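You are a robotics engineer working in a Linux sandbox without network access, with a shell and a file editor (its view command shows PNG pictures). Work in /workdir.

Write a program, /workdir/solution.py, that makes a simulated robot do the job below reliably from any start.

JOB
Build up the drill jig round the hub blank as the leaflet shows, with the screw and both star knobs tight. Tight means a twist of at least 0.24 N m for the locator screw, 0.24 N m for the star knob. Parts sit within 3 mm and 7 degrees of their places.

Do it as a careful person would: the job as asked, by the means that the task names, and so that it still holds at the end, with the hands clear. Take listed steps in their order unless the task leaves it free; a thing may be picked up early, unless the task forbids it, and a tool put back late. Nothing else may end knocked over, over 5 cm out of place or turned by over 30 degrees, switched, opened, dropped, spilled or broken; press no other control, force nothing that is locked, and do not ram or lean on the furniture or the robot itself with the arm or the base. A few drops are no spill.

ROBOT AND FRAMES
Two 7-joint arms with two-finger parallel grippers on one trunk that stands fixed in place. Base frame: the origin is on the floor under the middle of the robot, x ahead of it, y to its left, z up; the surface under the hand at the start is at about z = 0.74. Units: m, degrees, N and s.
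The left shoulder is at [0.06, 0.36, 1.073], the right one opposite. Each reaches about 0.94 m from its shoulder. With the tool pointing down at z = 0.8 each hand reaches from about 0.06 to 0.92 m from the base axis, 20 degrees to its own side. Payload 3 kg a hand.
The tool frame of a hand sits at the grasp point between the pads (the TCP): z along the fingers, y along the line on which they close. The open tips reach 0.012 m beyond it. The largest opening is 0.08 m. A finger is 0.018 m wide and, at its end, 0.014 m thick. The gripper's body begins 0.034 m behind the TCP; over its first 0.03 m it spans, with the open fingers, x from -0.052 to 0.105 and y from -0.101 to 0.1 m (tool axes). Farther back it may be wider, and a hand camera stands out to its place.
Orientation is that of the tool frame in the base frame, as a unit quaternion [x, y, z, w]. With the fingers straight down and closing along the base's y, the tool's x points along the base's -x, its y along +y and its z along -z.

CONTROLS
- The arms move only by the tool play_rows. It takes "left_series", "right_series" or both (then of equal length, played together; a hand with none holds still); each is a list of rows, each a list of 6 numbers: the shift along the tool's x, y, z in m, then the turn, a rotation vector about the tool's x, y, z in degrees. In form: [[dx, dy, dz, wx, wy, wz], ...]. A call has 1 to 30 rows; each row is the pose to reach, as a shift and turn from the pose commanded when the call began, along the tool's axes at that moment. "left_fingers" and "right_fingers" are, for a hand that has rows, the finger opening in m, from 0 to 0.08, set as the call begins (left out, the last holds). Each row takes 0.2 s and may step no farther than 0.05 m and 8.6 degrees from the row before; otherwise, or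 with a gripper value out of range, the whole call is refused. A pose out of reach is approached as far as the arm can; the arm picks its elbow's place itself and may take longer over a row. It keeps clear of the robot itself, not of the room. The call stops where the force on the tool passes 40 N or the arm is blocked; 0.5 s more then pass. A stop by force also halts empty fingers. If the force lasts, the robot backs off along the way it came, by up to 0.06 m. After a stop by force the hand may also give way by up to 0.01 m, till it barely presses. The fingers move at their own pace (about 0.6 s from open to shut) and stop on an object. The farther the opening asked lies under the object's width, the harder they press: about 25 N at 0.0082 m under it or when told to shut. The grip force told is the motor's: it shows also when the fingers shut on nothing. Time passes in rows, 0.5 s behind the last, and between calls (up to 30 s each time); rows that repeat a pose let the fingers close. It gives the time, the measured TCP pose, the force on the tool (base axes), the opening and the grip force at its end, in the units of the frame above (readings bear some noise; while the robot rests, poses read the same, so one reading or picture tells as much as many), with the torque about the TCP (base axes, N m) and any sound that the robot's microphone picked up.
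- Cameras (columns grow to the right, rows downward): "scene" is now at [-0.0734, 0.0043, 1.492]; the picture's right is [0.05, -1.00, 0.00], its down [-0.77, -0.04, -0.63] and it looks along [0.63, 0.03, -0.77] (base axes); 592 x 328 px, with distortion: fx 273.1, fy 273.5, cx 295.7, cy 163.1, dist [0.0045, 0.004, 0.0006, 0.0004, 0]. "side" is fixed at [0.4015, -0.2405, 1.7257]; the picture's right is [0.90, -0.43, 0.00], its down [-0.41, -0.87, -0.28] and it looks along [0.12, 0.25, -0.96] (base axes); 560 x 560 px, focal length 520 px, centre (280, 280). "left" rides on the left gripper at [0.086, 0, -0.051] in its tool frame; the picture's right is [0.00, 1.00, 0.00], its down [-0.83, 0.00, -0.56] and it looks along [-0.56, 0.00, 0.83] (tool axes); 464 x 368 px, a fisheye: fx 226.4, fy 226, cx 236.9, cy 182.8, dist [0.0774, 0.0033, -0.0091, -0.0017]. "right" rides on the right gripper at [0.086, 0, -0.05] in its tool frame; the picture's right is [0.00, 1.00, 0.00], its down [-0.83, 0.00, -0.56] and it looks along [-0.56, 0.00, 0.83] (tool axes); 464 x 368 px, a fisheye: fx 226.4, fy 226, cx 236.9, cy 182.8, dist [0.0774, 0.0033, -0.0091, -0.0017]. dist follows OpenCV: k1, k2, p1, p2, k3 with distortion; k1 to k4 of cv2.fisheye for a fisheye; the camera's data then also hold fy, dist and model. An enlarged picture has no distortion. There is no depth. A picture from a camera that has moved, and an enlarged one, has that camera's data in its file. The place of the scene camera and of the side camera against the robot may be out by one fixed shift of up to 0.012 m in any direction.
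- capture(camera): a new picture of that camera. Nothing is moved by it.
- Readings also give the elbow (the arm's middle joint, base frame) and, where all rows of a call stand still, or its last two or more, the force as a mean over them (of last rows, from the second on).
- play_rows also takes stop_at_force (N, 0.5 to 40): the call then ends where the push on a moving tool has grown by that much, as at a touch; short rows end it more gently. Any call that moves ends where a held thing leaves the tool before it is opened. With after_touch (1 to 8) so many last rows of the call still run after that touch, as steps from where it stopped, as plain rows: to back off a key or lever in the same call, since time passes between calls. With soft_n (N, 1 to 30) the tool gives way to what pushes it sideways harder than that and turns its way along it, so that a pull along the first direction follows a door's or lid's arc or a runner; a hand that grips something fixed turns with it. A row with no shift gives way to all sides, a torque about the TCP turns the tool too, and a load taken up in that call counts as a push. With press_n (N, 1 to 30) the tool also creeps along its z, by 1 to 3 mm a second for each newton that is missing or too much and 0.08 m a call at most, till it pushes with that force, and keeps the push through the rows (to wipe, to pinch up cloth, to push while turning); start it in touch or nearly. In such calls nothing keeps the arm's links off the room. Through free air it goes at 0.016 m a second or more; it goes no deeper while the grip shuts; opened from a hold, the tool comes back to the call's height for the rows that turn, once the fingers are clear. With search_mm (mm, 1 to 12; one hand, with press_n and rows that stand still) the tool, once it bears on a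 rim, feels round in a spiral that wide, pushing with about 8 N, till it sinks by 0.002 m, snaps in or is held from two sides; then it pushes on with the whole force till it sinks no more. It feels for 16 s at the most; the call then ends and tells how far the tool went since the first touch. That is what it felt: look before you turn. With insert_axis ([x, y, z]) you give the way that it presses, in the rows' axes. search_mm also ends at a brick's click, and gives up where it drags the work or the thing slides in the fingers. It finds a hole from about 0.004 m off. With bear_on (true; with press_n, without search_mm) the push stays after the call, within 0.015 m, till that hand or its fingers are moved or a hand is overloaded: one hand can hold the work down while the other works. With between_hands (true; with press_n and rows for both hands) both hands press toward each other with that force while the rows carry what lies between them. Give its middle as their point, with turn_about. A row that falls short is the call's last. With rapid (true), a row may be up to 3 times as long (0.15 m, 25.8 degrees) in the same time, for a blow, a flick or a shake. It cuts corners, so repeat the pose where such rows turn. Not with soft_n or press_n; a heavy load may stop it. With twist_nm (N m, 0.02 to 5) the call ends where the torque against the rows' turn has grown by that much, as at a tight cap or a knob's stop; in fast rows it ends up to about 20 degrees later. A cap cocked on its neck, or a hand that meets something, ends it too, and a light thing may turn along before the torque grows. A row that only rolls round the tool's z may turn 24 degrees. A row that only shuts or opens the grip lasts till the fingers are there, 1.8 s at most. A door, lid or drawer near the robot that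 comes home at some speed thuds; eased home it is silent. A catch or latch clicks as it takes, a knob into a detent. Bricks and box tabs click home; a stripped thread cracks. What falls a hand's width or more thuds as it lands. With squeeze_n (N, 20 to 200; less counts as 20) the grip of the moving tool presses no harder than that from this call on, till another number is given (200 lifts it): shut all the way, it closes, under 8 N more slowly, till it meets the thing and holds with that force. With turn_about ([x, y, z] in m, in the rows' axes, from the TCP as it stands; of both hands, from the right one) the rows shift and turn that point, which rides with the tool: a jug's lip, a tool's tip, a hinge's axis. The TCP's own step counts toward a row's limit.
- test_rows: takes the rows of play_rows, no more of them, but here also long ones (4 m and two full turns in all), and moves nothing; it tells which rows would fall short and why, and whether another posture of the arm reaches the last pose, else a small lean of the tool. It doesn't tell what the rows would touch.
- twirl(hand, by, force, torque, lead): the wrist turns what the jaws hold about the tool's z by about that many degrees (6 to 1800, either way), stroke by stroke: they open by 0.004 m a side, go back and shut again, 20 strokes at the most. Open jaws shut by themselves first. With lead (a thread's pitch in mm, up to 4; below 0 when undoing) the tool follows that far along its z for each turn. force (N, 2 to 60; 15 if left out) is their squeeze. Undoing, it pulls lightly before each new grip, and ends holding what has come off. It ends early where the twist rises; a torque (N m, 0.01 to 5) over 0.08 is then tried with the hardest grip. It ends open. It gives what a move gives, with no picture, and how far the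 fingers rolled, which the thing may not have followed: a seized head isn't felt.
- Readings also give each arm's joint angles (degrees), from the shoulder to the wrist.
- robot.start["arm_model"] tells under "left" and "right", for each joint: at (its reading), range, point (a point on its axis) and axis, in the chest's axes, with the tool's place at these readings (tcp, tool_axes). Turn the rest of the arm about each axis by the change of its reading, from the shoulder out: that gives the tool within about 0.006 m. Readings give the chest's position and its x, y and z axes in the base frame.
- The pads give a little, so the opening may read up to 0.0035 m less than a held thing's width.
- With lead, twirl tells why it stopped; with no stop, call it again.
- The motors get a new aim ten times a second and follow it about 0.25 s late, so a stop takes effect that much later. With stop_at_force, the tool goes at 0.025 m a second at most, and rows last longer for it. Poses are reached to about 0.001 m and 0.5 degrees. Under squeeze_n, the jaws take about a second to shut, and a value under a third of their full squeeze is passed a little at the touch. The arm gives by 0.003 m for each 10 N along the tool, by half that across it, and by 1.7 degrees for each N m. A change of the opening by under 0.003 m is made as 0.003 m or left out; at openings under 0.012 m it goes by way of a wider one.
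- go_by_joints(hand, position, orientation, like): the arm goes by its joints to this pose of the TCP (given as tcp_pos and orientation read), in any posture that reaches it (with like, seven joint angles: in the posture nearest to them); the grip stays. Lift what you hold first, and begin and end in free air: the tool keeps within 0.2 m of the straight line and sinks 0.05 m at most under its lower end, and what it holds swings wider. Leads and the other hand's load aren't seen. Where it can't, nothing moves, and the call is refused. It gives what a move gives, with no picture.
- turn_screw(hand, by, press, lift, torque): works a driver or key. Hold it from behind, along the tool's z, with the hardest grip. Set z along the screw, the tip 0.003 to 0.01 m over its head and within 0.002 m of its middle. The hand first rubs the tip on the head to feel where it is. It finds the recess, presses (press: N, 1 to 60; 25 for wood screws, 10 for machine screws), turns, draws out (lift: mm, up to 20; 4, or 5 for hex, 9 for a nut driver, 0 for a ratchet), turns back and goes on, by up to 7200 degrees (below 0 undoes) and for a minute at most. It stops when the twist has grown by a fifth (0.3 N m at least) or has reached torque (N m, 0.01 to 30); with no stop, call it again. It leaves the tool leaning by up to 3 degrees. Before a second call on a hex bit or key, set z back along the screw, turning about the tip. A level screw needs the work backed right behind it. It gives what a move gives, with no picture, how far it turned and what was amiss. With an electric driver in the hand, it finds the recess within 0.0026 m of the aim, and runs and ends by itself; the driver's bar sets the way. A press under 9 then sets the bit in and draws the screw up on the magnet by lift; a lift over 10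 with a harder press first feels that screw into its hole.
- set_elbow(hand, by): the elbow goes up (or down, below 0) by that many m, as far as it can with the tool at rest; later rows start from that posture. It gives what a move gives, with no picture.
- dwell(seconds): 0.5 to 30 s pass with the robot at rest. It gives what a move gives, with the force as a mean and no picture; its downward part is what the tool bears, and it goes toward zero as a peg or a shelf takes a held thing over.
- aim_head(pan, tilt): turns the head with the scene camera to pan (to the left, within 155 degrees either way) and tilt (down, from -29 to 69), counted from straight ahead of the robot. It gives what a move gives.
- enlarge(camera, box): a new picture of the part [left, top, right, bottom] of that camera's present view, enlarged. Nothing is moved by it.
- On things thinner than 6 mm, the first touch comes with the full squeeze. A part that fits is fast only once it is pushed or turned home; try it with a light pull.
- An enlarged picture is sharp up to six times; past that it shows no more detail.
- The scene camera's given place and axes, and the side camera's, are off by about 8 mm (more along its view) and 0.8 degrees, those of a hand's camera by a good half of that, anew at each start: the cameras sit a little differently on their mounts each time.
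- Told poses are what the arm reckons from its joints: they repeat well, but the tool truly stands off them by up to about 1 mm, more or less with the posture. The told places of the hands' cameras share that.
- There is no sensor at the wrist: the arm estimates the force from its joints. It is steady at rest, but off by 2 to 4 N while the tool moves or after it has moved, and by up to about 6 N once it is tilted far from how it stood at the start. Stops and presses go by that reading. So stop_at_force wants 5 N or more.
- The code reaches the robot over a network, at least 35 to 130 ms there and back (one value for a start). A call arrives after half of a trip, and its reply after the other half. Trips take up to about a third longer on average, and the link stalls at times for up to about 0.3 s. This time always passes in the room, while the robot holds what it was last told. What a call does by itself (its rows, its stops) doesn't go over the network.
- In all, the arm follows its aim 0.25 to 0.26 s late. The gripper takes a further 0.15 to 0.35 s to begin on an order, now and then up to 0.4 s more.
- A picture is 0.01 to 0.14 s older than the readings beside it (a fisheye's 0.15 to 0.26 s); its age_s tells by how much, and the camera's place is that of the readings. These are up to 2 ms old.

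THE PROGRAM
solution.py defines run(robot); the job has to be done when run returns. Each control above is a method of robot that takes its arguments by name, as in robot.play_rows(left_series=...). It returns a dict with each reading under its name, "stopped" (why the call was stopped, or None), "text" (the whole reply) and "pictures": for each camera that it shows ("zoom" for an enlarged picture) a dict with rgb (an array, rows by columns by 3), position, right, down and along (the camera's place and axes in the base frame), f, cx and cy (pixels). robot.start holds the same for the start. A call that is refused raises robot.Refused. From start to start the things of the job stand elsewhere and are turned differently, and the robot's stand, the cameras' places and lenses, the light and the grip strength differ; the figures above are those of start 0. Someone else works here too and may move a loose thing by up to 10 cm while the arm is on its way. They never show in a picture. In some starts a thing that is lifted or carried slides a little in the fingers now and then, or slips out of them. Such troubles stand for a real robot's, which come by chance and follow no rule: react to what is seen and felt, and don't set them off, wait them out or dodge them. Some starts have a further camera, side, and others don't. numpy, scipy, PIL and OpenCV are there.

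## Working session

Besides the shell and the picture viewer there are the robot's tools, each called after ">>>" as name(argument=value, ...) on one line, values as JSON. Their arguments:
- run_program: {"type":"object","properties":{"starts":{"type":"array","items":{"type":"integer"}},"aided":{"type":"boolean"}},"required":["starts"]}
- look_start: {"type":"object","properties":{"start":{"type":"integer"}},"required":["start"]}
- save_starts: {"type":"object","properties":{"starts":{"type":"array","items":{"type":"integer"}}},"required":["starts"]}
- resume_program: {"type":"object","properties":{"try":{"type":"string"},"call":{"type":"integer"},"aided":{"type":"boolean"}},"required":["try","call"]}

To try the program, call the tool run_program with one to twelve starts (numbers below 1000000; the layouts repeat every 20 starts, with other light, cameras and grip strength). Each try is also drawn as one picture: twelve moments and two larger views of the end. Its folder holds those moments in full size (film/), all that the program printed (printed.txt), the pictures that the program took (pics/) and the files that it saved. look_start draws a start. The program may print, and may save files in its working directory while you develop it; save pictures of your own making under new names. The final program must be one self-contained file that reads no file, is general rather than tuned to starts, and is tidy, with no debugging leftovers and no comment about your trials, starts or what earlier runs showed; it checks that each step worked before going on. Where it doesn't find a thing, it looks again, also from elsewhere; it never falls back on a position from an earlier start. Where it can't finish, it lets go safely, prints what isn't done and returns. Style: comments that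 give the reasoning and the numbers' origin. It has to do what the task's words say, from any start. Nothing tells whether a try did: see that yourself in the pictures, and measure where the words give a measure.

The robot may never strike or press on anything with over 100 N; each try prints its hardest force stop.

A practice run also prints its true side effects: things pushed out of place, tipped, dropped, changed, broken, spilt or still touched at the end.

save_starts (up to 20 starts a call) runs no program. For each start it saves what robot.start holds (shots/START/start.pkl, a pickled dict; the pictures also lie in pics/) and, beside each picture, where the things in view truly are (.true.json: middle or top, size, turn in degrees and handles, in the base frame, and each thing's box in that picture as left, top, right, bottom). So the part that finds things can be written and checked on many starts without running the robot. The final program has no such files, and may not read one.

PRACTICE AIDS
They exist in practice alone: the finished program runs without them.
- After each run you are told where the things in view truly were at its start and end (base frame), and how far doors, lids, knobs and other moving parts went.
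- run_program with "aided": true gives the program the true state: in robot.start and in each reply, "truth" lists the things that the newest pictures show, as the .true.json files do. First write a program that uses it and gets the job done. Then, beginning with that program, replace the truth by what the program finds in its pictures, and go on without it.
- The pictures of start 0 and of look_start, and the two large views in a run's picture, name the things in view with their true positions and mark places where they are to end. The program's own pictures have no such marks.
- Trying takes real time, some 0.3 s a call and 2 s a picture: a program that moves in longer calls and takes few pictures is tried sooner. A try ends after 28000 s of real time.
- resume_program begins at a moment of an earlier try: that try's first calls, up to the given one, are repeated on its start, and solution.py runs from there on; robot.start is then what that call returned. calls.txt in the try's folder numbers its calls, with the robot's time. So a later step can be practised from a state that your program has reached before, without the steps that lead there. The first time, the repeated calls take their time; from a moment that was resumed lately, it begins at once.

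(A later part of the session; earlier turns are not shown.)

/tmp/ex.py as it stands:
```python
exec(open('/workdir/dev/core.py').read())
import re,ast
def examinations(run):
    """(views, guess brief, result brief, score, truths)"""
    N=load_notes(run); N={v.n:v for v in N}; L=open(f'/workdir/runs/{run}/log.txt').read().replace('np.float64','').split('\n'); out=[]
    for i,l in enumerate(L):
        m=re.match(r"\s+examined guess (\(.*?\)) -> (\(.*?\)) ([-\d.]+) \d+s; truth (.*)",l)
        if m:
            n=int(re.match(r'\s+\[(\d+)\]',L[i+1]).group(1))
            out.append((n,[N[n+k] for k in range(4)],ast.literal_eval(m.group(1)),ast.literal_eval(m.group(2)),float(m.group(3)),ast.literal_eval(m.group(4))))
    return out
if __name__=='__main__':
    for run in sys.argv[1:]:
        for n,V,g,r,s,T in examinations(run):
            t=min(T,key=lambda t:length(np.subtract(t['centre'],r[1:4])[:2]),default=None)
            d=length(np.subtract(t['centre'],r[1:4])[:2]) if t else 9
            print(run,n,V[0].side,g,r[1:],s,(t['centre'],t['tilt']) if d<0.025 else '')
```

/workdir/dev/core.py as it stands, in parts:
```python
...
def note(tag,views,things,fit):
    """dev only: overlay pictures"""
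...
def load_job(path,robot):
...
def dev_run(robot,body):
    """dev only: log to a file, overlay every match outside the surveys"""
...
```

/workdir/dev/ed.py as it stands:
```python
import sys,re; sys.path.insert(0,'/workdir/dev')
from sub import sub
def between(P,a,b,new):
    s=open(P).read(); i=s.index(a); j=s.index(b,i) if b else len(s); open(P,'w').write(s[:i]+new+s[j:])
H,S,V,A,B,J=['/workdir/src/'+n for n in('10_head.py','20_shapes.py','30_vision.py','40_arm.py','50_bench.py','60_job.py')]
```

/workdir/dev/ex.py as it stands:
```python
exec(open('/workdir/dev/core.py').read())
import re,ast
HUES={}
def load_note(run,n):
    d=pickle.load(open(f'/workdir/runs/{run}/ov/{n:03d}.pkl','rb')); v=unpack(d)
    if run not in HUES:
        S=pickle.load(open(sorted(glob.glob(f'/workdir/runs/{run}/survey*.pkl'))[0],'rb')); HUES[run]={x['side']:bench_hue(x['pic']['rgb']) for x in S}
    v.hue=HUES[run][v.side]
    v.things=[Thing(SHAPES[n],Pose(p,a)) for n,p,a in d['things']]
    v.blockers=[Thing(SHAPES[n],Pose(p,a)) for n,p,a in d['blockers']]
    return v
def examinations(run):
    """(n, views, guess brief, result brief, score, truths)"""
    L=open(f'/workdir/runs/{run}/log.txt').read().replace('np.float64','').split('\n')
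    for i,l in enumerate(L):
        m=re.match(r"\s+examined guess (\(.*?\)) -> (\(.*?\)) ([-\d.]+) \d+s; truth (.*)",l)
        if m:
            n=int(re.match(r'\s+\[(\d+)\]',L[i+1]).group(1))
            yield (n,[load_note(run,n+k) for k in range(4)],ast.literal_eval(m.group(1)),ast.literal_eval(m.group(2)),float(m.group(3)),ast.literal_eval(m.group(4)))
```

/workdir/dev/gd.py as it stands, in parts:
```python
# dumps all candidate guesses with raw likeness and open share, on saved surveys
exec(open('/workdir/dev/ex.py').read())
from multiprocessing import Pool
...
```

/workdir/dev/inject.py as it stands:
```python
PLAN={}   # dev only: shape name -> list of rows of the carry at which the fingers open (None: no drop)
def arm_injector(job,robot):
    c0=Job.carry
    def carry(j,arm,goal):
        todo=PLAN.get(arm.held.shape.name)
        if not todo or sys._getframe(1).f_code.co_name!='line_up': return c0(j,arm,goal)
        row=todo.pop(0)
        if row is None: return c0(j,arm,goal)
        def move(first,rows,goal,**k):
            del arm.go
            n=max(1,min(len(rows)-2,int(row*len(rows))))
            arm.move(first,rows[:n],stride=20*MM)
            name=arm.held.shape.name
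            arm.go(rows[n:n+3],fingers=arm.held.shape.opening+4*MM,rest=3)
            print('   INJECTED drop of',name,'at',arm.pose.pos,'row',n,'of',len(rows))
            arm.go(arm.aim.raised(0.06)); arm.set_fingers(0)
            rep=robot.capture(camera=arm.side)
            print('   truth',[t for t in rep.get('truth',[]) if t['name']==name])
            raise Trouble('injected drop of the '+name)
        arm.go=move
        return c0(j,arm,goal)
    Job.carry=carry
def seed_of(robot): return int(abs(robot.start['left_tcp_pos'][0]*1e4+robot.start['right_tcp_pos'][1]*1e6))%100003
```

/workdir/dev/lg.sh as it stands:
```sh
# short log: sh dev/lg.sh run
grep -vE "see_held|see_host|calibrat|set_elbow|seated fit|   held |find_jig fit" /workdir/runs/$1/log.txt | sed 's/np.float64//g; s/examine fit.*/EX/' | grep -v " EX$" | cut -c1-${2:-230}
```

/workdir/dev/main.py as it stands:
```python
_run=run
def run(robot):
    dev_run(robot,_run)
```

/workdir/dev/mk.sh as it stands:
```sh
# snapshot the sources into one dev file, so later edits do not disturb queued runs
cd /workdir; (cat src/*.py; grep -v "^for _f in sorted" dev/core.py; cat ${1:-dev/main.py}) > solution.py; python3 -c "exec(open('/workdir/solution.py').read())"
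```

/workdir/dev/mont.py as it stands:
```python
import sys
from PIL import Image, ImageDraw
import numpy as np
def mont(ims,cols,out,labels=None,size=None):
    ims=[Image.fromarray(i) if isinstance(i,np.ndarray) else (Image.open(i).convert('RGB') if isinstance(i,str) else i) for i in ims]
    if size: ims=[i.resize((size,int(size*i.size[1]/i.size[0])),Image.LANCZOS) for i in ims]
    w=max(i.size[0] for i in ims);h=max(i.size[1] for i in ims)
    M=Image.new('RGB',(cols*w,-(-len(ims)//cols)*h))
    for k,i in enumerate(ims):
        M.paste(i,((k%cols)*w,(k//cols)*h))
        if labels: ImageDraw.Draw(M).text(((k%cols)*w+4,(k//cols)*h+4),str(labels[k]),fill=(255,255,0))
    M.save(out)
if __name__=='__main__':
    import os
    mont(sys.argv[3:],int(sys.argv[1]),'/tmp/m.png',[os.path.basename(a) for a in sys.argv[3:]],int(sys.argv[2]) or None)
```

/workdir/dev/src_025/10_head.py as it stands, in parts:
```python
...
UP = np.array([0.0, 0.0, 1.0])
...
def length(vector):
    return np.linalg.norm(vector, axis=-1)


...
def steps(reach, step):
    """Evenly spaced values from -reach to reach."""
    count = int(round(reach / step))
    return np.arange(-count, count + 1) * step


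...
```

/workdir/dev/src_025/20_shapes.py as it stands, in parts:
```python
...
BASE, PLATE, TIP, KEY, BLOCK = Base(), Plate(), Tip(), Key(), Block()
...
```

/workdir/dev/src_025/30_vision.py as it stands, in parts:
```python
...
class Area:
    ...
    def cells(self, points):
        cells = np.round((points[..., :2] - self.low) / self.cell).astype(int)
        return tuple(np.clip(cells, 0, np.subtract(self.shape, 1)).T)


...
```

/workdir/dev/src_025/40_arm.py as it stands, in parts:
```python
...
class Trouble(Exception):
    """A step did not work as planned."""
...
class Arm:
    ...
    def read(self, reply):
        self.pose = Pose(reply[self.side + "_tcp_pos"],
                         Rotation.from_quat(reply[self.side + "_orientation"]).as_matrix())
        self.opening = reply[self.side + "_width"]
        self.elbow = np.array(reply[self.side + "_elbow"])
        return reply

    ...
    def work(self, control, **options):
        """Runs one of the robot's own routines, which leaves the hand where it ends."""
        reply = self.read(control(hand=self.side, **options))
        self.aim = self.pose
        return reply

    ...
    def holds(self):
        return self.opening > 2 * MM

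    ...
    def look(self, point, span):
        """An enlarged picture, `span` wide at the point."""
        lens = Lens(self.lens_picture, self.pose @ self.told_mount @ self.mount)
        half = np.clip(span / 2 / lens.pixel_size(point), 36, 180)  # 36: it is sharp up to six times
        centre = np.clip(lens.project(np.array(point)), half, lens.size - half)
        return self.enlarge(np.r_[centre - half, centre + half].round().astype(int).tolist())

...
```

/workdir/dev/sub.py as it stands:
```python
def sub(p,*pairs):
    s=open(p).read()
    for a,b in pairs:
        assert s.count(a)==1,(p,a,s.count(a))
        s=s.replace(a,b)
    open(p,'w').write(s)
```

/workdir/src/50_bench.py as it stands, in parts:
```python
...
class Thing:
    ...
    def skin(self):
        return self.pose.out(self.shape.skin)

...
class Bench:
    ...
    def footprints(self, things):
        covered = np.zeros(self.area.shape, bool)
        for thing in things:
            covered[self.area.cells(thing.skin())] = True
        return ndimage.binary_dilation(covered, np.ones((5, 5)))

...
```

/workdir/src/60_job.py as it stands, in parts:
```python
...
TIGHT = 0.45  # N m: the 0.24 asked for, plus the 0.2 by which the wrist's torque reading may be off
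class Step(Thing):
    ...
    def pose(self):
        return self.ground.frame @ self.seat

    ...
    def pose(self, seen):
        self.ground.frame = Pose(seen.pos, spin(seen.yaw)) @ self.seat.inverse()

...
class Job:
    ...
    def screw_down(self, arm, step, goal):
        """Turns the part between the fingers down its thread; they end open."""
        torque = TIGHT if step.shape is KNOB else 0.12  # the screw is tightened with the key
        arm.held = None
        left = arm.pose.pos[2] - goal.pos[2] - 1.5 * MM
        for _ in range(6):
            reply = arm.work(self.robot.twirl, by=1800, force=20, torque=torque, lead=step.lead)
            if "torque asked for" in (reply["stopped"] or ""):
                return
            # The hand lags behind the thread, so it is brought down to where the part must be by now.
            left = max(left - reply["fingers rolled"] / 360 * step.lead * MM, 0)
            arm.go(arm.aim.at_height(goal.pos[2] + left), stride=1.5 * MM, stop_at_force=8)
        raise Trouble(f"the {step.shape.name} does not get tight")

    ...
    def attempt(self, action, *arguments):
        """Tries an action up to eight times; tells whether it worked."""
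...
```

View /tmp/m.png

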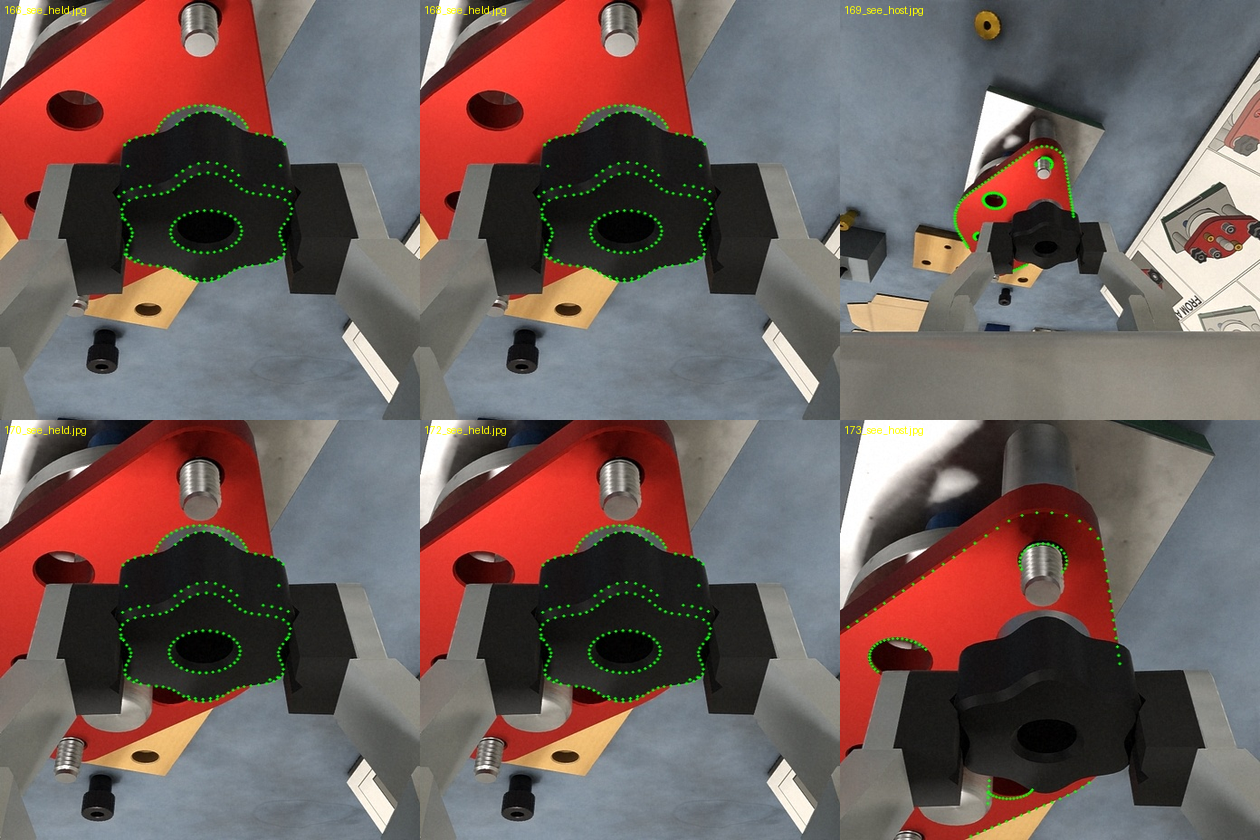

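```bash
cd /workdir; cat /tmp/gd.log; ps aux | grep -c "dev/"; cat > dev/gt.py <<'E'
import pickle,glob,numpy as np
D=[pickle.load(open(f,'rb')) for f in sorted(glob.glob('/tmp/gd/*.pkl'))]
def rank(d,cred,thr=0.5,low=0.2,verbose=False):
    run,n,name,T,up,hint,C=d
    L=[];Q=[]
    for c in C:
        s,p=max(((x[0]*(0 if x[2] else cred(x[1])),x) for x in c),key=lambda a:a[0])
        (L if s>thr else Q if s>low else []).append((s,p))
    L+=sorted(Q,key=lambda a:-a[0])
    for k,(s,p) in enumerate(L):
        if any(np.linalg.norm(np.array(t['centre'])-p[3])<0.014 for t in T): return k,L
    return None,L
creds={'1':lambda s:1,'lin':lambda s:1+.7*s,'cub':lambda s:1+.7*s**3,'cub1':lambda s:1+1.0*s**3}
for d in D:
    if not d[3]: continue
    upt=[u for u in d[4] if any(np.linalg.norm(np.array(t['centre'])-u[1:4])<0.014 for t in d[3])]
    r={k:rank(d,c)[0] for k,c in creds.items()}
    k,L=rank(d,creds['cub'])
    print(d[0][4:],d[1],d[2][:12],'UP' if upt else '',r,' | '.join(f"{'*' if i==k else ''}{p[0]:.2f},{p[1]:.2f}" +('' if i==k else f"@{p[3][0]:.2f},{p[3][1]:.2f}") for i,(s,p) in enumerate(L[:(k+1 if k is not None else 4)][:7])))
E
python3 dev/gt.py
```

```text
8
start602 16 centre locat UP {'1': 0, 'lin': 0, 'cub': 0, 'cub1': 0} *0.57,1.00
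start602 165 rest button  {'1': 0, 'lin': 0, 'cub': 0, 'cub1': 0} *0.65,1.00
start602 179 rest button UP {'1': 0, 'lin': 0, 'cub': 0, 'cub1': 0} *0.44,1.00
start602 228 rest button UP {'1': 0, 'lin': 0, 'cub': 0, 'cub1': 0} *0.53,1.00
start602 257 rest button UP {'1': 0, 'lin': 0, 'cub': 0, 'cub1': 0} *0.50,1.00
start602 298 rest button  {'1': 0, 'lin': 0, 'cub': 0, 'cub1': 0} *0.71,0.00
start602 30 centre locat UP {'1': 2, 'lin': 3, 'cub': 2, 'cub1': 2} 0.50,0.46@0.86,-0.07 | 0.58,0.00@0.87,0.33 | *0.63,1.00
start602 336 rest button UP {'1': 0, 'lin': 0, 'cub': 0, 'cub1': 0} *0.41,1.00
start602 362 rest button UP {'1': 0, 'lin': 0, 'cub': 0, 'cub1': 0} *0.46,1.00
start607 144 rest button UP {'1': 0, 'lin': 0, 'cub': 0, 'cub1': 0} *0.69,1.00
start607 179 rest button UP {'1': 0, 'lin': 0, 'cub': 0, 'cub1': 0} *0.58,1.00
start607 20 centre locat UP {'1': 0, 'lin': 0, 'cub': 0, 'cub1': 0} *0.62,1.00
start607 208 rest button  {'1': 0, 'lin': 0, 'cub': 0, 'cub1': 0} *0.61,1.00
start607 233 rest button UP {'1': 0, 'lin': 0, 'cub': 0, 'cub1': 0} *0.59,1.00
start607 334 bush plate  {'1': 0, 'lin': 0, 'cub': 0, 'cub1': 0} *0.92,0.76
start607 51 centre locat  {'1': 0, 'lin': 0, 'cub': 0, 'cub1': 0} *0.66,0.00
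start607 76 locator scre  {'1': 0, 'lin': 0, 'cub': 0, 'cub1': 0} *0.72,0.00
start805 144 hub blank UP {'1': 0, 'lin': 0, 'cub': 0, 'cub1': 0} *0.67,0.95
start805 165 spacer sleev  {'1': 2, 'lin': 1, 'cub': 1, 'cub1': 1} 0.54,0.00@0.59,-0.06 | *0.46,0.53
start805 17 centre locat  {'1': 5, 'lin': 0, 'cub': 0, 'cub1': 0} *0.38,1.00
start805 229 star knob UP {'1': 0, 'lin': 0, 'cub': 0, 'cub1': 0} *0.71,1.00
start805 267 large drill   {'1': 3, 'lin': 0, 'cub': 0, 'cub1': 0} *0.40,0.76
start805 349 small drill  UP {'1': 0, 'lin': 0, 'cub': 0, 'cub1': 0} *0.65,1.00
start810 101 centre locat  {'1': 30, 'lin': 6, 'cub': 2, 'cub1': 0} 0.33,0.97@0.68,-0.36 | 0.48,0.30@0.72,0.11 | *0.28,1.00
start810 129 centre locat  {'1': 28, 'lin': 7, 'cub': 4, 'cub1': 0} 0.34,0.79@0.44,0.32 | 0.27,1.00@0.79,0.30 | 0.44,0.00@0.53,0.11 | 0.43,0.27@0.72,0.12 | *0.26,1.00
start810 157 centre locat  {'1': 10, 'lin': 0, 'cub': 0, 'cub1': 0} *0.35,1.00
start810 17 centre locat  {'1': 14, 'lin': 0, 'cub': 0, 'cub1': 0} *0.31,1.00
start810 185 centre locat  {'1': 34, 'lin': 10, 'cub': 4, 'cub1': 0} 0.32,0.92@0.68,-0.37 | 0.47,0.32@0.72,0.11 | 0.43,0.42@0.70,-0.37 | 0.27,0.98@0.80,0.30 | *0.26,1.00
start810 45 centre locat  {'1': 24, 'lin': 5, 'cub': 1, 'cub1': 0} 0.34,0.98@0.68,-0.37 | *0.28,1.00
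start810 73 centre locat  {'1': 11, 'lin': 0, 'cub': 0, 'cub1': 0} *0.34,1.00
start815 17 centre locat  {'1': 0, 'lin': 0, 'cub': 0, 'cub1': 0} *0.72,0.00
start815 203 spacer sleev  {'1': 5, 'lin': 1, 'cub': 5, 'cub1': 4} 0.50,0.32@0.50,0.22 | 0.44,0.00@0.72,0.41 | 0.42,0.00@0.57,0.08 | 0.41,0.00@0.54,-0.06 | 0.41,0.00@0.84,0.38 | *0.39,0.35
start815 247 spacer sleev  {'1': 27, 'lin': None, 'cub': None, 'cub1': None} 0.57,0.00@0.57,-0.06 | 0.51,0.03@0.36,-0.18 | 0.50,0.22@0.36,-0.20 | 0.51,0.23@0.36,-0.20
start815 275 spacer sleev  {'1': 4, 'lin': 0, 'cub': 3, 'cub1': 4} 0.51,0.32@0.50,0.22 | 0.49,0.48@0.49,0.22 | 0.46,0.00@0.63,-0.06 | *0.42,0.46
start815 297 spacer sleev  {'1': 3, 'lin': 0, 'cub': 3, 'cub1': 3} 0.50,0.57@0.50,0.22 | 0.40,0.76@0.74,-0.42 | 0.42,0.76@0.49,0.22 | *0.43,0.38
start815 385 large drill  UP {'1': 0, 'lin': 0, 'cub': 0, 'cub1': 0} *0.71,1.00
start815 420 small drill  UP {'1': 0, 'lin': 0, 'cub': 0, 'cub1': 0} *0.53,1.00
start815 460 small drill  UP {'1': 0, 'lin': 0, 'cub': 0, 'cub1': 0} *0.72,0.87
start817 23 centre locat  {'1': 0, 'lin': 0, 'cub': 0, 'cub1': 0} *0.56,0.00
start817 51 centre locat  {'1': 0, 'lin': 0, 'cub': 0, 'cub1': 0} *0.66,0.00
```

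```bash
cd /workdir; cat /tmp/gd.log; cat > dev/cr.py <<'E'
exec(open('/workdir/dev/ex.py').read())
import os
R=[]
for run in sys.argv[1:]:
    S=sorted(glob.glob(f'/workdir/runs/{run}/survey*.job'))
    for n,V,g,r,s,T in examinations(run):
        f=[x for x in S if int(x[-7:-4])<=n][-1]; job=load_job(f,None); part=V[0].things[0]; known=V[0].blockers
        t=min(T,key=lambda t:length(np.subtract(t['centre'],r[1:4])[:2]),default=None)
        real=bool(t and length(np.subtract(t['centre'],r[1:4])[:2])<0.012) or part.shape is KEY
        sh=(job.bench.bare&~job.bench.footprints(known))[job.bench.area.cells(part.skin())].mean()
        R.append((real,s,sh,any(map(part.clashes,known)),run[4:],n,r))
print('FALSE'); 
for x in sorted([x for x in R if not x[0] and not x[3]],key=lambda x:-x[1]*(1+.7*x[2]**3))[:22]: print(f'{x[1]*(1+.7*x[2]**3):.2f} raw {x[1]:.2f} share {x[2]:.2f}',x[4:])
print('TRUE')
for x in sorted([x for x in R if x[0]],key=lambda x:x[1])[:14]: print(f'{x[1]*(1+.7*x[2]**3):.2f} raw {x[1]:.2f} share {x[2]:.2f}',x[3:])
E
OMP_NUM_THREADS=1 python3 dev/cr.py 024_start8{05,10,15,17} 021_start6{02,07}; sed -n 55,110p runs/024_start810/calls.txt | tr '\n' ';'; cat dev/x5.py | head -30
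```

```text
FALSE
0.36 raw 0.36 share 0.00 ('start805', 169, ('spacer sl', 0.601, -0.067, 0.757, 105))
0.36 raw 0.36 share 0.00 ('start805', 173, ('spacer sl', 0.601, -0.067, 0.757, 105))
0.35 raw 0.35 share 0.00 ('start815', 211, ('spacer sl', 0.572, 0.076, 0.756, 109))
0.35 raw 0.31 share 0.56 ('start805', 17, ('centre lo', 0.804, 0.078, 0.768, 111))
0.35 raw 0.31 share 0.56 ('start805', 21, ('centre lo', 0.804, 0.078, 0.767, 111))
0.34 raw 0.34 share 0.00 ('start815', 215, ('spacer sl', 0.553, -0.069, 0.757, 108))
0.34 raw 0.34 share 0.00 ('start815', 283, ('spacer sl', 0.617, -0.069, 0.756, 98))
0.33 raw 0.33 share 0.00 ('start815', 263, ('spacer sl', 0.617, -0.069, 0.758, 90))
0.33 raw 0.29 share 0.57 ('start810', 49, ('centre lo', 0.711, 0.131, 0.769, 110))
0.32 raw 0.32 share 0.10 ('start815', 287, ('spacer sl', 0.356, -0.192, 0.78, 113))
0.32 raw 0.30 share 0.45 ('start810', 33, ('centre lo', 0.447, 0.33, 0.764, 66))
0.32 raw 0.30 share 0.45 ('start810', 121, ('centre lo', 0.447, 0.331, 0.764, 66))
0.32 raw 0.30 share 0.45 ('start810', 89, ('centre lo', 0.447, 0.33, 0.764, 66))
0.32 raw 0.31 share 0.31 ('start815', 203, ('spacer sl', 0.498, 0.224, 0.768, 87))
0.31 raw 0.28 share 0.54 ('start810', 17, ('centre lo', 0.713, 0.13, 0.767, 110))
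0.31 raw 0.31 share 0.15 ('start815', 275, ('spacer sl', 0.509, 0.233, 0.765, 107))
0.31 raw 0.29 share 0.45 ('start810', 173, ('centre lo', 0.447, 0.331, 0.765, 66))
0.30 raw 0.30 share 0.15 ('start815', 267, ('spacer sl', 0.509, 0.234, 0.769, 94))
0.30 raw 0.30 share 0.00 ('start815', 305, ('spacer sl', 0.564, 0.076, 0.757, 112))
0.30 raw 0.30 share 0.00 ('start817', 43, ('centre lo', 0.54, 0.137, 0.757, 103))
0.29 raw 0.28 share 0.40 ('start815', 25, ('centre lo', 0.759, 0.072, 0.764, 108))
0.29 raw 0.29 share 0.17 ('start810', 141, ('centre lo', 0.726, 0.09, 0.757, 70))
TRUE
0.16 raw 0.16 share 0.00 (False, 'start815', 21, ('centre lo', 0.585, 0.01, 0.77, 179))
0.51 raw 0.30 share 1.00 (False, 'start602', 50, ('centre lo', 0.777, -0.115, 0.753, 0))
0.30 raw 0.30 share 0.00 (False, 'start607', 51, ('centre lo', 0.546, 0.012, 0.772, 0))
0.53 raw 0.31 share 1.00 (False, 'start602', 332, ('rest butt', 0.46, -0.384, 0.751, 34))
0.53 raw 0.31 share 1.00 (False, 'start602', 366, ('rest butt', 0.455, -0.384, 0.751, 34))
0.54 raw 0.32 share 1.00 (False, 'start602', 340, ('rest butt', 0.462, -0.381, 0.751, 37))
0.56 raw 0.33 share 1.00 (False, 'start602', 38, ('centre lo', 0.778, -0.115, 0.753, 0))
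0.34 raw 0.34 share 0.00 (False, 'start817', 27, ('centre lo', 0.582, 0.07, 0.773, 0))
0.34 raw 0.34 share 0.00 (False, 'start817', 51, ('centre lo', 0.583, 0.071, 0.773, 0))
0.36 raw 0.36 share 0.00 (False, 'start817', 23, ('centre lo', 0.582, 0.071, 0.774, 0))
0.63 raw 0.37 share 1.00 (False, 'start602', 30, ('centre lo', 0.778, -0.115, 0.754, 5))
0.63 raw 0.37 share 1.00 (False, 'start607', 208, ('rest butt', 0.392, 0.012, 0.748, 26))
0.65 raw 0.38 share 1.00 (False, 'start602', 228, ('rest butt', 0.566, -0.143, 0.75, 16))
0.65 raw 0.38 share 1.00 (False, 'start607', 179, ('rest butt', 0.392, 0.013, 0.748, 22))
55 84.9 s enlarge;56 120.5 s play_rows;57 120.8 s enlarge;58 123.6 s play_rows;59 123.7 s enlarge;60 125.6 s play_rows;61 125.7 s enlarge;62 126.8 s play_rows;63 128.0 s play_rows;64 129.2 s play_rows;65 131.2 s play_rows;66 133.1 s play_rows;67 134.5 s play_rows;68 135.9 s play_rows;69 136.0 s capture;70 137.8 s play_rows;71 139.4 s play_rows;72 143.2 s play_rows;73 143.3 s enlarge;74 145.3 s play_rows;75 145.4 s enlarge;76 147.2 s play_rows;77 147.3 s enlarge;78 149.3 s play_rows;79 149.4 s enlarge;80 151.3 s play_rows;81 151.4 s enlarge;82 153.4 s play_rows;83 153.5 s enlarge;84 156.0 s play_rows;85 157.3 s set_elbow;86 160.3 s play_rows;87 160.4 s enlarge;88 162.6 s play_rows;89 162.7 s enlarge;90 164.5 s play_rows;91 164.6 s enlarge;92 166.6 s play_rows;93 166.7 s enlarge;94 168.5 s play_rows;95 168.6 s enlarge;96 170.8 s play_rows;97 170.9 s enlarge;98 204.0 s play_rows;99 204.1 s enlarge;100 206.7 s play_rows;101 206.8 s enlarge;102 209.4 s play_rows;103 209.5 s enlarge;104 212.1 s play_rows;105 212.2 s enlarge;106 223.5 s play_rows;107 226.3 s play_rows;108 226.4 s enlarge;109 229.0 s play_rows;110 229.1 s enlarge;exec(open('/workdir/dev/inject.py').read())
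def body(robot):
    job=Job(robot); arm_injector(job,robot); rng=np.random.default_rng(seed_of(robot))
    job.steps=[s for s in job.steps if s.shape not in (SCREW,)]
    job.attempt(job.find_jig); job.attempt(job.survey)
    PLAN.update({'hex key':[rng.uniform(0.2,0.6)],'hub blank':[rng.uniform(0.4,0.9)],'bush plate':[rng.uniform(0.6,0.9)]})
    head=Step(KEY,height=45,host=job.steps[1],entry=18)
    def key_trip():
        job.line_up(job.fetch(KEY),head)
    job.attempt(job.fit,job.steps[1])
    try: key_trip()
    except Trouble as t: print('Setback',t); job.recover()
    def once(f,*a,n=2):
        for _ in range(n):
            try: f(*a); return True
            except Trouble as t: print('Setback',t); job.recover()
    print('== key back'); once(job.return_key,n=3)
    for a in job.arms:
        if a.held: once(job.leave,a)
    job.steps=[s for s in job.steps if s.shape in (BASE,LOCATOR,HUB,PLATE)]
    print('== hub'); once(job.fit,job.steps[2])
    if job.steps[2] not in job.done: job.steps.remove(job.steps[2])
    print('== plate')
    try: job.line_up(job.fetch(PLATE),job.steps[-1])
    except Trouble as t: print('Setback',t); job.recover()
    job.survey()
    for a in job.arms: job.park(a)
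def run(robot): dev_run(robot,body)
```

```bash
cd /workdir; cat > /tmp/e.py <<'E'
exec(open('/workdir/dev/ed.py').read())
sub(J,("""            if "torque asked for" in (reply["stopped"] or ""):
                return
""","""            if "torque asked for" in (reply["stopped"] or ""):
                return
            if not arm.holds():
                raise Trouble(f"the {step.shape.name} has come off its thread")
"""))
E
python3 /tmp/e.py
cat > dev/x7.py <<'E'
def body(robot):
    job=load_job('/workdir/runs/024_start810/survey017.job',robot)
    job.attempt(job.fit,job.steps[1])
def run(robot): dev_run(robot,body)
E
cat > dev/x8.py <<'E'
def body(robot):
    job=load_job('/workdir/runs/025_start905/state/291.pkl',robot); arm=job.arms[0]; arm.aim=arm.pose
    def pic(tag):
        v=arm.look(arm.pose.pos-UP*0.012,0.075); note(tag,[v],[],0); print(tag,arm.pose.pos,arm.opening,arm.force,arm.joints)
    pic('before')
    for k in range(4):
        arm.work(robot.twirl,by=180 if k==0 else 150,force=20,torque=TIGHT,lead=1.5); pic(f'after{k}')
def run(robot): dev_run(robot,body)
E
sh dev/mk.sh dev/x7.py
```

```text
(no output)
```

>>> resume_program(try="024_start810", call=97, aided=true)

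```text
start 810: the program ran to its end; ended at 815 s after 243 calls; force stops 0; side effects: none; picture: runs/026_start810/film.png
truly, at the start (base frame, m): jig base middle [0.535, 0.11, 0.783], turned -90.0 degrees; centre locator middle [0.295, 0.18, 0.753], turned -25.0 degrees; rest button middle [0.45, 0.256, 0.749], turned -109.0 degrees; rest button middle [0.445, 0.052, 0.749], turned -167.0 degrees; rest button middle [0.401, 0.164, 0.749], turned -89.0 degrees; hub blank middle [0.553, 0.307, 0.754], turned 98.0 degrees; bush plate middle [0.342, 0.346, 0.759], turned 79.0 degrees; spacer sleeve middle [0.383, 0.061, 0.761], turned -122.0 degrees; spacer sleeve middle [0.34, 0.177, 0.761], turned -100.0 degrees; large drill bush middle [0.448, -0.187, 0.751], turned -16.0 degrees; large drill bush middle [0.449, -0.142, 0.751], turned 23.0 degrees; small drill bush middle [0.644, -0.018, 0.751], turned -161.0 degrees; small drill bush middle [0.503, -0.15, 0.751], turned 85.0 degrees; locator screw middle [0.659, 0.052, 0.761], turned 3.0 degrees; star knob middle [0.397, 0.11, 0.751], turned 171.0 degrees; star knob middle [0.561, -0.197, 0.751], turned -150.0 degrees
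truly, at the end (base frame, m): jig base middle [0.535, 0.11, 0.783], turned -90.0 degrees; centre locator middle [0.535, 0.11, 0.77], turned 162.0 degrees; rest button middle [0.45, 0.256, 0.749], turned -109.0 degrees; rest button middle [0.445, 0.052, 0.749], turned -167.0 degrees; rest button middle [0.444, 0.173, 0.749], turned -56.0 degrees; hub blank middle [0.553, 0.307, 0.754], turned 98.0 degrees; bush plate middle [0.342, 0.346, 0.759], turned 79.0 degrees; spacer sleeve middle [0.383, 0.061, 0.761], turned -122.0 degrees; spacer sleeve middle [0.339, 0.177, 0.761], turned -100.0 degrees; large drill bush middle [0.448, -0.187, 0.751], turned -16.0 degrees; large drill bush middle [0.449, -0.142, 0.751], turned 23.0 degrees; small drill bush middle [0.644, -0.018, 0.751], turned -161.0 degrees; small drill bush middle [0.503, -0.15, 0.751], turned 85.0 degrees; locator screw middle [0.659, 0.052, 0.761], turned 3.0 degrees; star knob middle [0.397, 0.11, 0.751], turned 171.0 degrees; star knob middle [0.561, -0.197, 0.751], turned -150.0 degrees
Setback: the centre locator is not where it was.
```

```bash
cd /workdir; ls runs | tail -2; sh dev/lg.sh $(ls runs | tail -1) 220; sh dev/mk.sh dev/x8.py; cat /tmp/gd.log
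```

```text
025_start907
026_start810
== fit centre locator call 0 t 0 [ 12. -40.  -8. 168.  -7.  52.  10.] [-20. -41.  -5. 159.  -4.  62. -22.]
   surveyed 0 lost ('centre lo', 0.394, 0.152, 0.849, 0) real 38
   gone ('rest butt', 0.399, 0.164, 0.75, 0)
   identified 0 of 1 []
   examined guess ('centre lo', 0.678, -0.368, 0.771, 32) -> ('centre lo', 0.689, -0.37, 0.77, 104) 0.20 10s; truth [{'centre': [0.362, 0.21, 0.752], 'yaw': -82.0, 'tilt': 90}]
   examined guess ('centre lo', 0.362, 0.21, 0.755, 29) -> ('centre lo', 0.36, 0.217, 0.756, 65) 0.25 10s; truth [{'centre': [0.362, 0.21, 0.752], 'yaw': -82.0, 'tilt': 90}]
   examined guess ('centre lo', 0.719, 0.11, 0.753, 130) -> ('centre lo', 0.722, 0.123, 0.757, 142) 0.16 11s; truth [{'centre': [0.362, 0.21, 0.752], 'yaw': -82.0, 'tilt': 90}]
   examined guess ('centre lo', 0.715, 0.113, 0.758, 138) -> ('centre lo', 0.717, 0.129, 0.767, 108) 0.30 10s; truth [{'centre': [0.362, 0.21, 0.752], 'yaw': -82.0, 'tilt': 90}]
   examined guess ('centre lo', 0.363, 0.21, 0.754, 29) -> ('centre lo', 0.362, 0.212, 0.755, 163) 0.25 10s; truth [{'centre': [0.362, 0.21, 0.752], 'yaw': -82.0, 'tilt': 90}]
   examined guess ('centre lo', 0.78, 0.287, 0.755, 93) -> ('centre lo', 0.794, 0.275, 0.754, 112) 0.23 11s; truth [{'centre': [0.362, 0.21, 0.752], 'yaw': -82.0, 'tilt': 90}]
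   examined guess ('centre lo', 0.671, -0.364, 0.777, 32) -> ('centre lo', 0.69, -0.367, 0.774, 116) 0.20 10s; truth [{'centre': [0.362, 0.21, 0.752], 'yaw': -82.0, 'tilt': 90}]
   identified 1 of 1 [('rest butt', 0.442, 0.172, 0.748, 0)]
   take right ('centre lo', 0.362, 0.212, 0.755, 163) hand [-3. -3.  0. 43.] tool [-0.  0. -6.] holdtilt 17 width 24.0 handicap 1.3
   [28] close_in fit 0.20 [([0.358, 0.206, 0.767], (-62.4))]
Setback: the centre locator is not where it was.
   surveyed 29 lost ('centre lo', 0.362, 0.212, 0.755, 163) real 507
   identified 0 of 1 []
   examined guess ('centre lo', 0.36, 0.214, 0.75, 88) -> ('centre lo', 0.362, 0.211, 0.751, 91) 0.37 9s; truth [{'centre': [0.362, 0.21, 0.752], 'yaw': -82.0, 'tilt': 90}]
   examined guess ('centre lo', 0.661, 0.079, 0.803, 135) -> ('centre lo', 0.68, 0.08, 0.803, 110) 0.07 10s; truth [{'centre': [0.362, 0.21, 0.752], 'yaw': -82.0, 'tilt': 90}]
   examined guess ('centre lo', 0.719, 0.118, 0.755, 129) -> ('centre lo', 0.718, 0.13, 0.763, 70) 0.30 11s; truth [{'centre': [0.362, 0.21, 0.752], 'yaw': -82.0, 'tilt': 90}]
   examined guess ('centre lo', 0.533, 0.112, 0.771, 169) -> ('centre lo', 0.536, 0.114, 0.765, 155) 0.34 11s; truth [{'centre': [0.362, 0.21, 0.752], 'yaw': -82.0, 'tilt': 90}]
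   examined guess ('centre lo', 0.674, -0.362, 0.77, 25) -> ('centre lo', 0.668, -0.353, 0.778, 106) 0.09 11s; truth [{'centre': [0.362, 0.21, 0.752], 'yaw': -82.0, 'tilt': 90}]
   examined guess ('centre lo', 0.715, 0.11, 0.76, 119) -> ('centre lo', 0.716, 0.128, 0.767, 108) 0.31 11s; truth [{'centre': [0.362, 0.21, 0.752], 'yaw': -82.0, 'tilt': 90}]
   examined guess ('centre lo', 0.54, 0.03, 0.805, 84) -> ('centre lo', 0.52, 0.025, 0.797, 58) 0.19 10s; truth [{'centre': [0.362, 0.21, 0.752], 'yaw': -82.0, 'tilt': 90}]
   identified 0 of 0 []
   take right ('centre lo', 0.362, 0.211, 0.751, 91) hand [-0.  1.  0. 98.] tool [-5.7 -1.8 13.5] holdtilt 90 width 27.0 handicap 1.6
   [57] close_in fit 0.30 [([0.347, 0.2066, 0.7521], (-83.5))]
   [58] close_in fit 0.34 [([0.347, 0.2085, 0.7525], (-83.8))]
   [59] close_in fit 0.42 [([0.3469, 0.2087, 0.7527], (-83.2))]
   seized [-0.3649 13.5     5.9212] 90.2 0.0269
   set down centre locator
   examined guess ('centre lo', 0.304, 0.02, 0.751, 90) -> ('centre lo', 0.309, 0.029, 0.752, 90) 0.48 10s; truth [{'centre': [0.31, 0.029, 0.752], 'yaw': -120.0, 'tilt': 90}]
   set down at ('centre lo', 0.309, 0.029, 0.752, 90)
   take left ('centre lo', 0.309, 0.029, 0.752, 90) hand [ -0.   0.   0. -30.] tool [-2.6  1.5 -2. ] holdtilt 90 width 23.9 handicap 2.1
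   [67] close_in fit 0.58 [([0.2978, 0.0353, 0.7511], (58.4))]
   [68] close_in fit 0.59 [([0.2976, 0.0351, 0.7515], (58.7))]
   [69] close_in fit 0.66 [([0.2972, 0.0353, 0.7517], (59.1))]
   seized [-2.4703 -0.      2.9988] 90.4 0.023
   hand over centre locator
   take right ('centre lo', 0.45, -0.013, 0.994, 45) hand [45.  0.  0. 80.] tool [ 0.  0. 24.] holdtilt 180 width 24.0 handicap 0.0
   [70] close_in fit 0.66 [([0.4497, -0.0028, 0.9853], (-50.9))]
   [71] close_in fit 0.60 [([0.4495, -0.0033, 0.9858], (-50.5))]
   [72] close_in fit 0.55 [([0.4493, -0.0037, 0.9857], (-49.9))]
   seized [-0.6789  0.     24.0067] 179.6 0.0234
   handed over [array([-80.,  20., 116., 145.,  48.,  25., -98.]), array([  42.,   -5.,   -7.,  142.,   72.,   37., -103.])]
   down [ 0.3761 -0.1003  0.3442] [-1.2 -1.4 -1.4]
   seated True [ 0.2  0.  -0.2]
(0, 12, 16, 27, [])
(1, 12, 16, 27, [])
```

>>> resume_program(try="025_start905", call=308, aided=true)

```text
start 905: the program ran to its end; ended at 631 s after 9 calls; force stops 0; side effects: none; picture: runs/027_start905/film.png
truly, at the start (base frame, m): jig base middle [0.635, 0.01, 0.783], turned -90.0 degrees; centre locator middle [0.526, -0.067, 0.753], turned 151.0 degrees; rest button middle [0.512, 0.065, 0.749], turned 92.0 degrees; rest button middle [0.468, -0.071, 0.749], turned 163.0 degrees; rest button middle [0.757, -0.236, 0.749], turned 163.0 degrees; hub blank middle [0.66, 0.223, 0.754], turned -22.0 degrees; bush plate middle [0.446, 0.21, 0.759], turned -91.0 degrees; spacer sleeve middle [0.473, -0.289, 0.761], turned -171.0 degrees; spacer sleeve middle [0.606, -0.25, 0.761], turned 146.0 degrees; large drill bush middle [0.689, -0.257, 0.751], turned -74.0 degrees; large drill bush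 middle [0.403, 0.028, 0.751], turned -165.0 degrees; small drill bush middle [0.446, -0.124, 0.751], turned -90.0 degrees; small drill bush middle [0.571, 0.145, 0.751], turned -109.0 degrees; locator screw middle [0.728, -0.015, 0.761], turned -129.0 degrees; star knob middle [0.464, -0.021, 0.751], turned -24.0 degrees; star knob middle [0.385, -0.104, 0.751], turned -138.0 degrees
truly, at the end (base frame, m): jig base middle [0.635, 0.01, 0.783], turned -90.0 degrees; centre locator middle [0.635, 0.01, 0.77], turned -160.0 degrees; rest button middle [0.617, 0.042, 0.76], turned 102.0 degrees; rest button middle [0.671, 0.01, 0.76], turned -107.0 degrees; rest button middle [0.617, -0.021, 0.76], turned 129.0 degrees; hub blank middle [0.634, 0.01, 0.784], turned -44.0 degrees; bush plate middle [0.635, 0.01, 0.82], turned -90.0 degrees; spacer sleeve middle [0.635, -0.062, 0.781], turned -153.0 degrees; spacer sleeve middle [0.636, 0.082, 0.781], turned 165.0 degrees; large drill bush middle [0.689, -0.257, 0.751], turned -74.0 degrees; large drill bush middle [0.403, 0.028, 0.751], turned -165.0 degrees; small drill bush middle [0.446, -0.124, 0.751], turned -90.0 degrees; small drill bush middle [0.571, 0.145, 0.751], turned -109.0 degrees; locator screw middle [0.635, 0.01, 0.77], turned -144.0 degrees; star knob middle [0.64, 0.054, 0.83], turned 153.0 degrees; star knob middle [0.385, -0.104, 0.751], turned -138.0 degrees
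```

```bash
cd /workdir; cat runs/027_start905/log.txt | cut -c1-250; python3 dev/mont.py 3 420 runs/027_start905/ov/*.jpg; cat /tmp/gd.log; ps aux | grep "dev/" | head
```

```text
   [0] before fit 0.00 []
before [0.6355 0.0824 0.8466] 0.0306 [-1.1  0.8 -4.8] [  2.  36.  25. 107. -22.  42. -31.]
   >> twirl 623.7 None | fingers rolled: 180.0 / strokes: 2
   [1] after0 fit 0.00 []
after0 [0.6351 0.0776 0.8492] 0.0476 [-1.3 -3.3 -2.2] [ -18.   47.   50.  104.  -46.   51. -198.]
   >> twirl 626.5 the jaws are shut, and hold nothing | fingers rolled: 0.0 / strokes: 0 / stopped: the jaws are shut, and hold nothing
   [2] after1 fit 0.00 []
after1 [0.6351 0.0776 0.8492] 0.0 [-1.3 -3.3 -2.1] [ -18.   47.   50.  104.  -46.   51. -198.]
   >> twirl 628.7 the jaws are shut, and hold nothing | fingers rolled: 0.0 / strokes: 0 / stopped: the jaws are shut, and hold nothing
   [3] after2 fit 0.00 []
after2 [0.6351 0.0776 0.8492] 0.0 [-1.4 -3.3 -2.1] [ -18.   47.   50.  104.  -46.   51. -198.]
   >> twirl 630.9 the jaws are shut, and hold nothing | fingers rolled: 0.0 / strokes: 0 / stopped: the jaws are shut, and hold nothing
   [4] after3 fit 0.00 []
after3 [0.6351 0.0776 0.8492] 0.0 [-1.4 -3.3 -2.1] [ -18.   47.   50.  104.  -46.   51. -198.]
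real 47.87034010887146 {'enlarge': [5, 7.656978368759155], 'twirl': [4, 40.146484375]}
(0, 12, 16, 27, [])
(1, 12, 16, 27, [])
(2, 12, 16, 28, [('hex key', 0.45, 0, 0.0, (0.742)), ('small drill bush', 0.48, 0, (0.4), (0.74))])
(3, 12, 16, 28, [('hub blank', 0.49, 0, (4.2), (0.738)), ('hex key', 0.47, 0, 0.0, (0.741)), ('spacer sleeve', 0.43, 0, (4.2), (0.737)), ('centre locator', 0.41, 0, (4.6), (0.739))])
(4, 12, 15, 25, [])
(5, 12, 16, 27, [('hex key', 0.51, 0, 0.0, (0.74)), ('small drill bush', 0.38, 0, (1.6), (0.738))])
(6, 12, 16, 27, [('hex key', 0.42, 0, 0.0, (0.738))])
(7, 12, 16, 30, [('hex key', 0.51, 0, 0.0, (0.739))])
(8, 12, 16, 26, [('hex key', 0.46, 0, 0.0, (0.741)), ('small drill bush', 0.43, 0, (0.4), (0.739))])
(9, 12, 16, 29, [])
(10, 12, 16, 32, [])
(11, 12, 16, 34, [('hex key', 0.48, 0, 0.0, (0.74)), ('small drill bush', 0.51, 0, (0.2), (0.74))])
(12, 12, 16, 27, [('hex key', 0.36, 0, 0.0, (0.74)), ('rest button', 0.81, 0, (0.4), (0.745)), ('rest button', 0.4, 0, (3.1), (0.737))])
(13, 12, 16, 28, [('hex key', 0.46, 0, 0.0, (0.743))])
(14, 12, 16, 28, [('hex key', 0.58, 0, 0.0, (0.743))])
(15, 12, 16, 28, [])
(16, 12, 16, 26, [])
(17, 12, 16, 29, [('hex key', 0.51, 0, 0.0, (0.74))])
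(18, 12, 16, 23, [('hex key', 0.42, 0, 0.0, (0.74)), ('star knob', 0.48, 0, (1.6), (0.74))])
(19, 12, 16, 25, [])
agent      446  0.0  0.0   6128  3648 ?        Ss   Dec24   0:00 bash /dev/fd/3
agent    11554  0.0  0.0   6128  3384 ?        S    03:14   0:00 bash /dev/fd/3
agent    11555  0.0  0.0   5868  3024 ?        S    03:14   0:00 bash /dev/fd/3
agent    11564  0.0  0.0   4320  2648 ?        S    03:14   0:00 grep dev/
```

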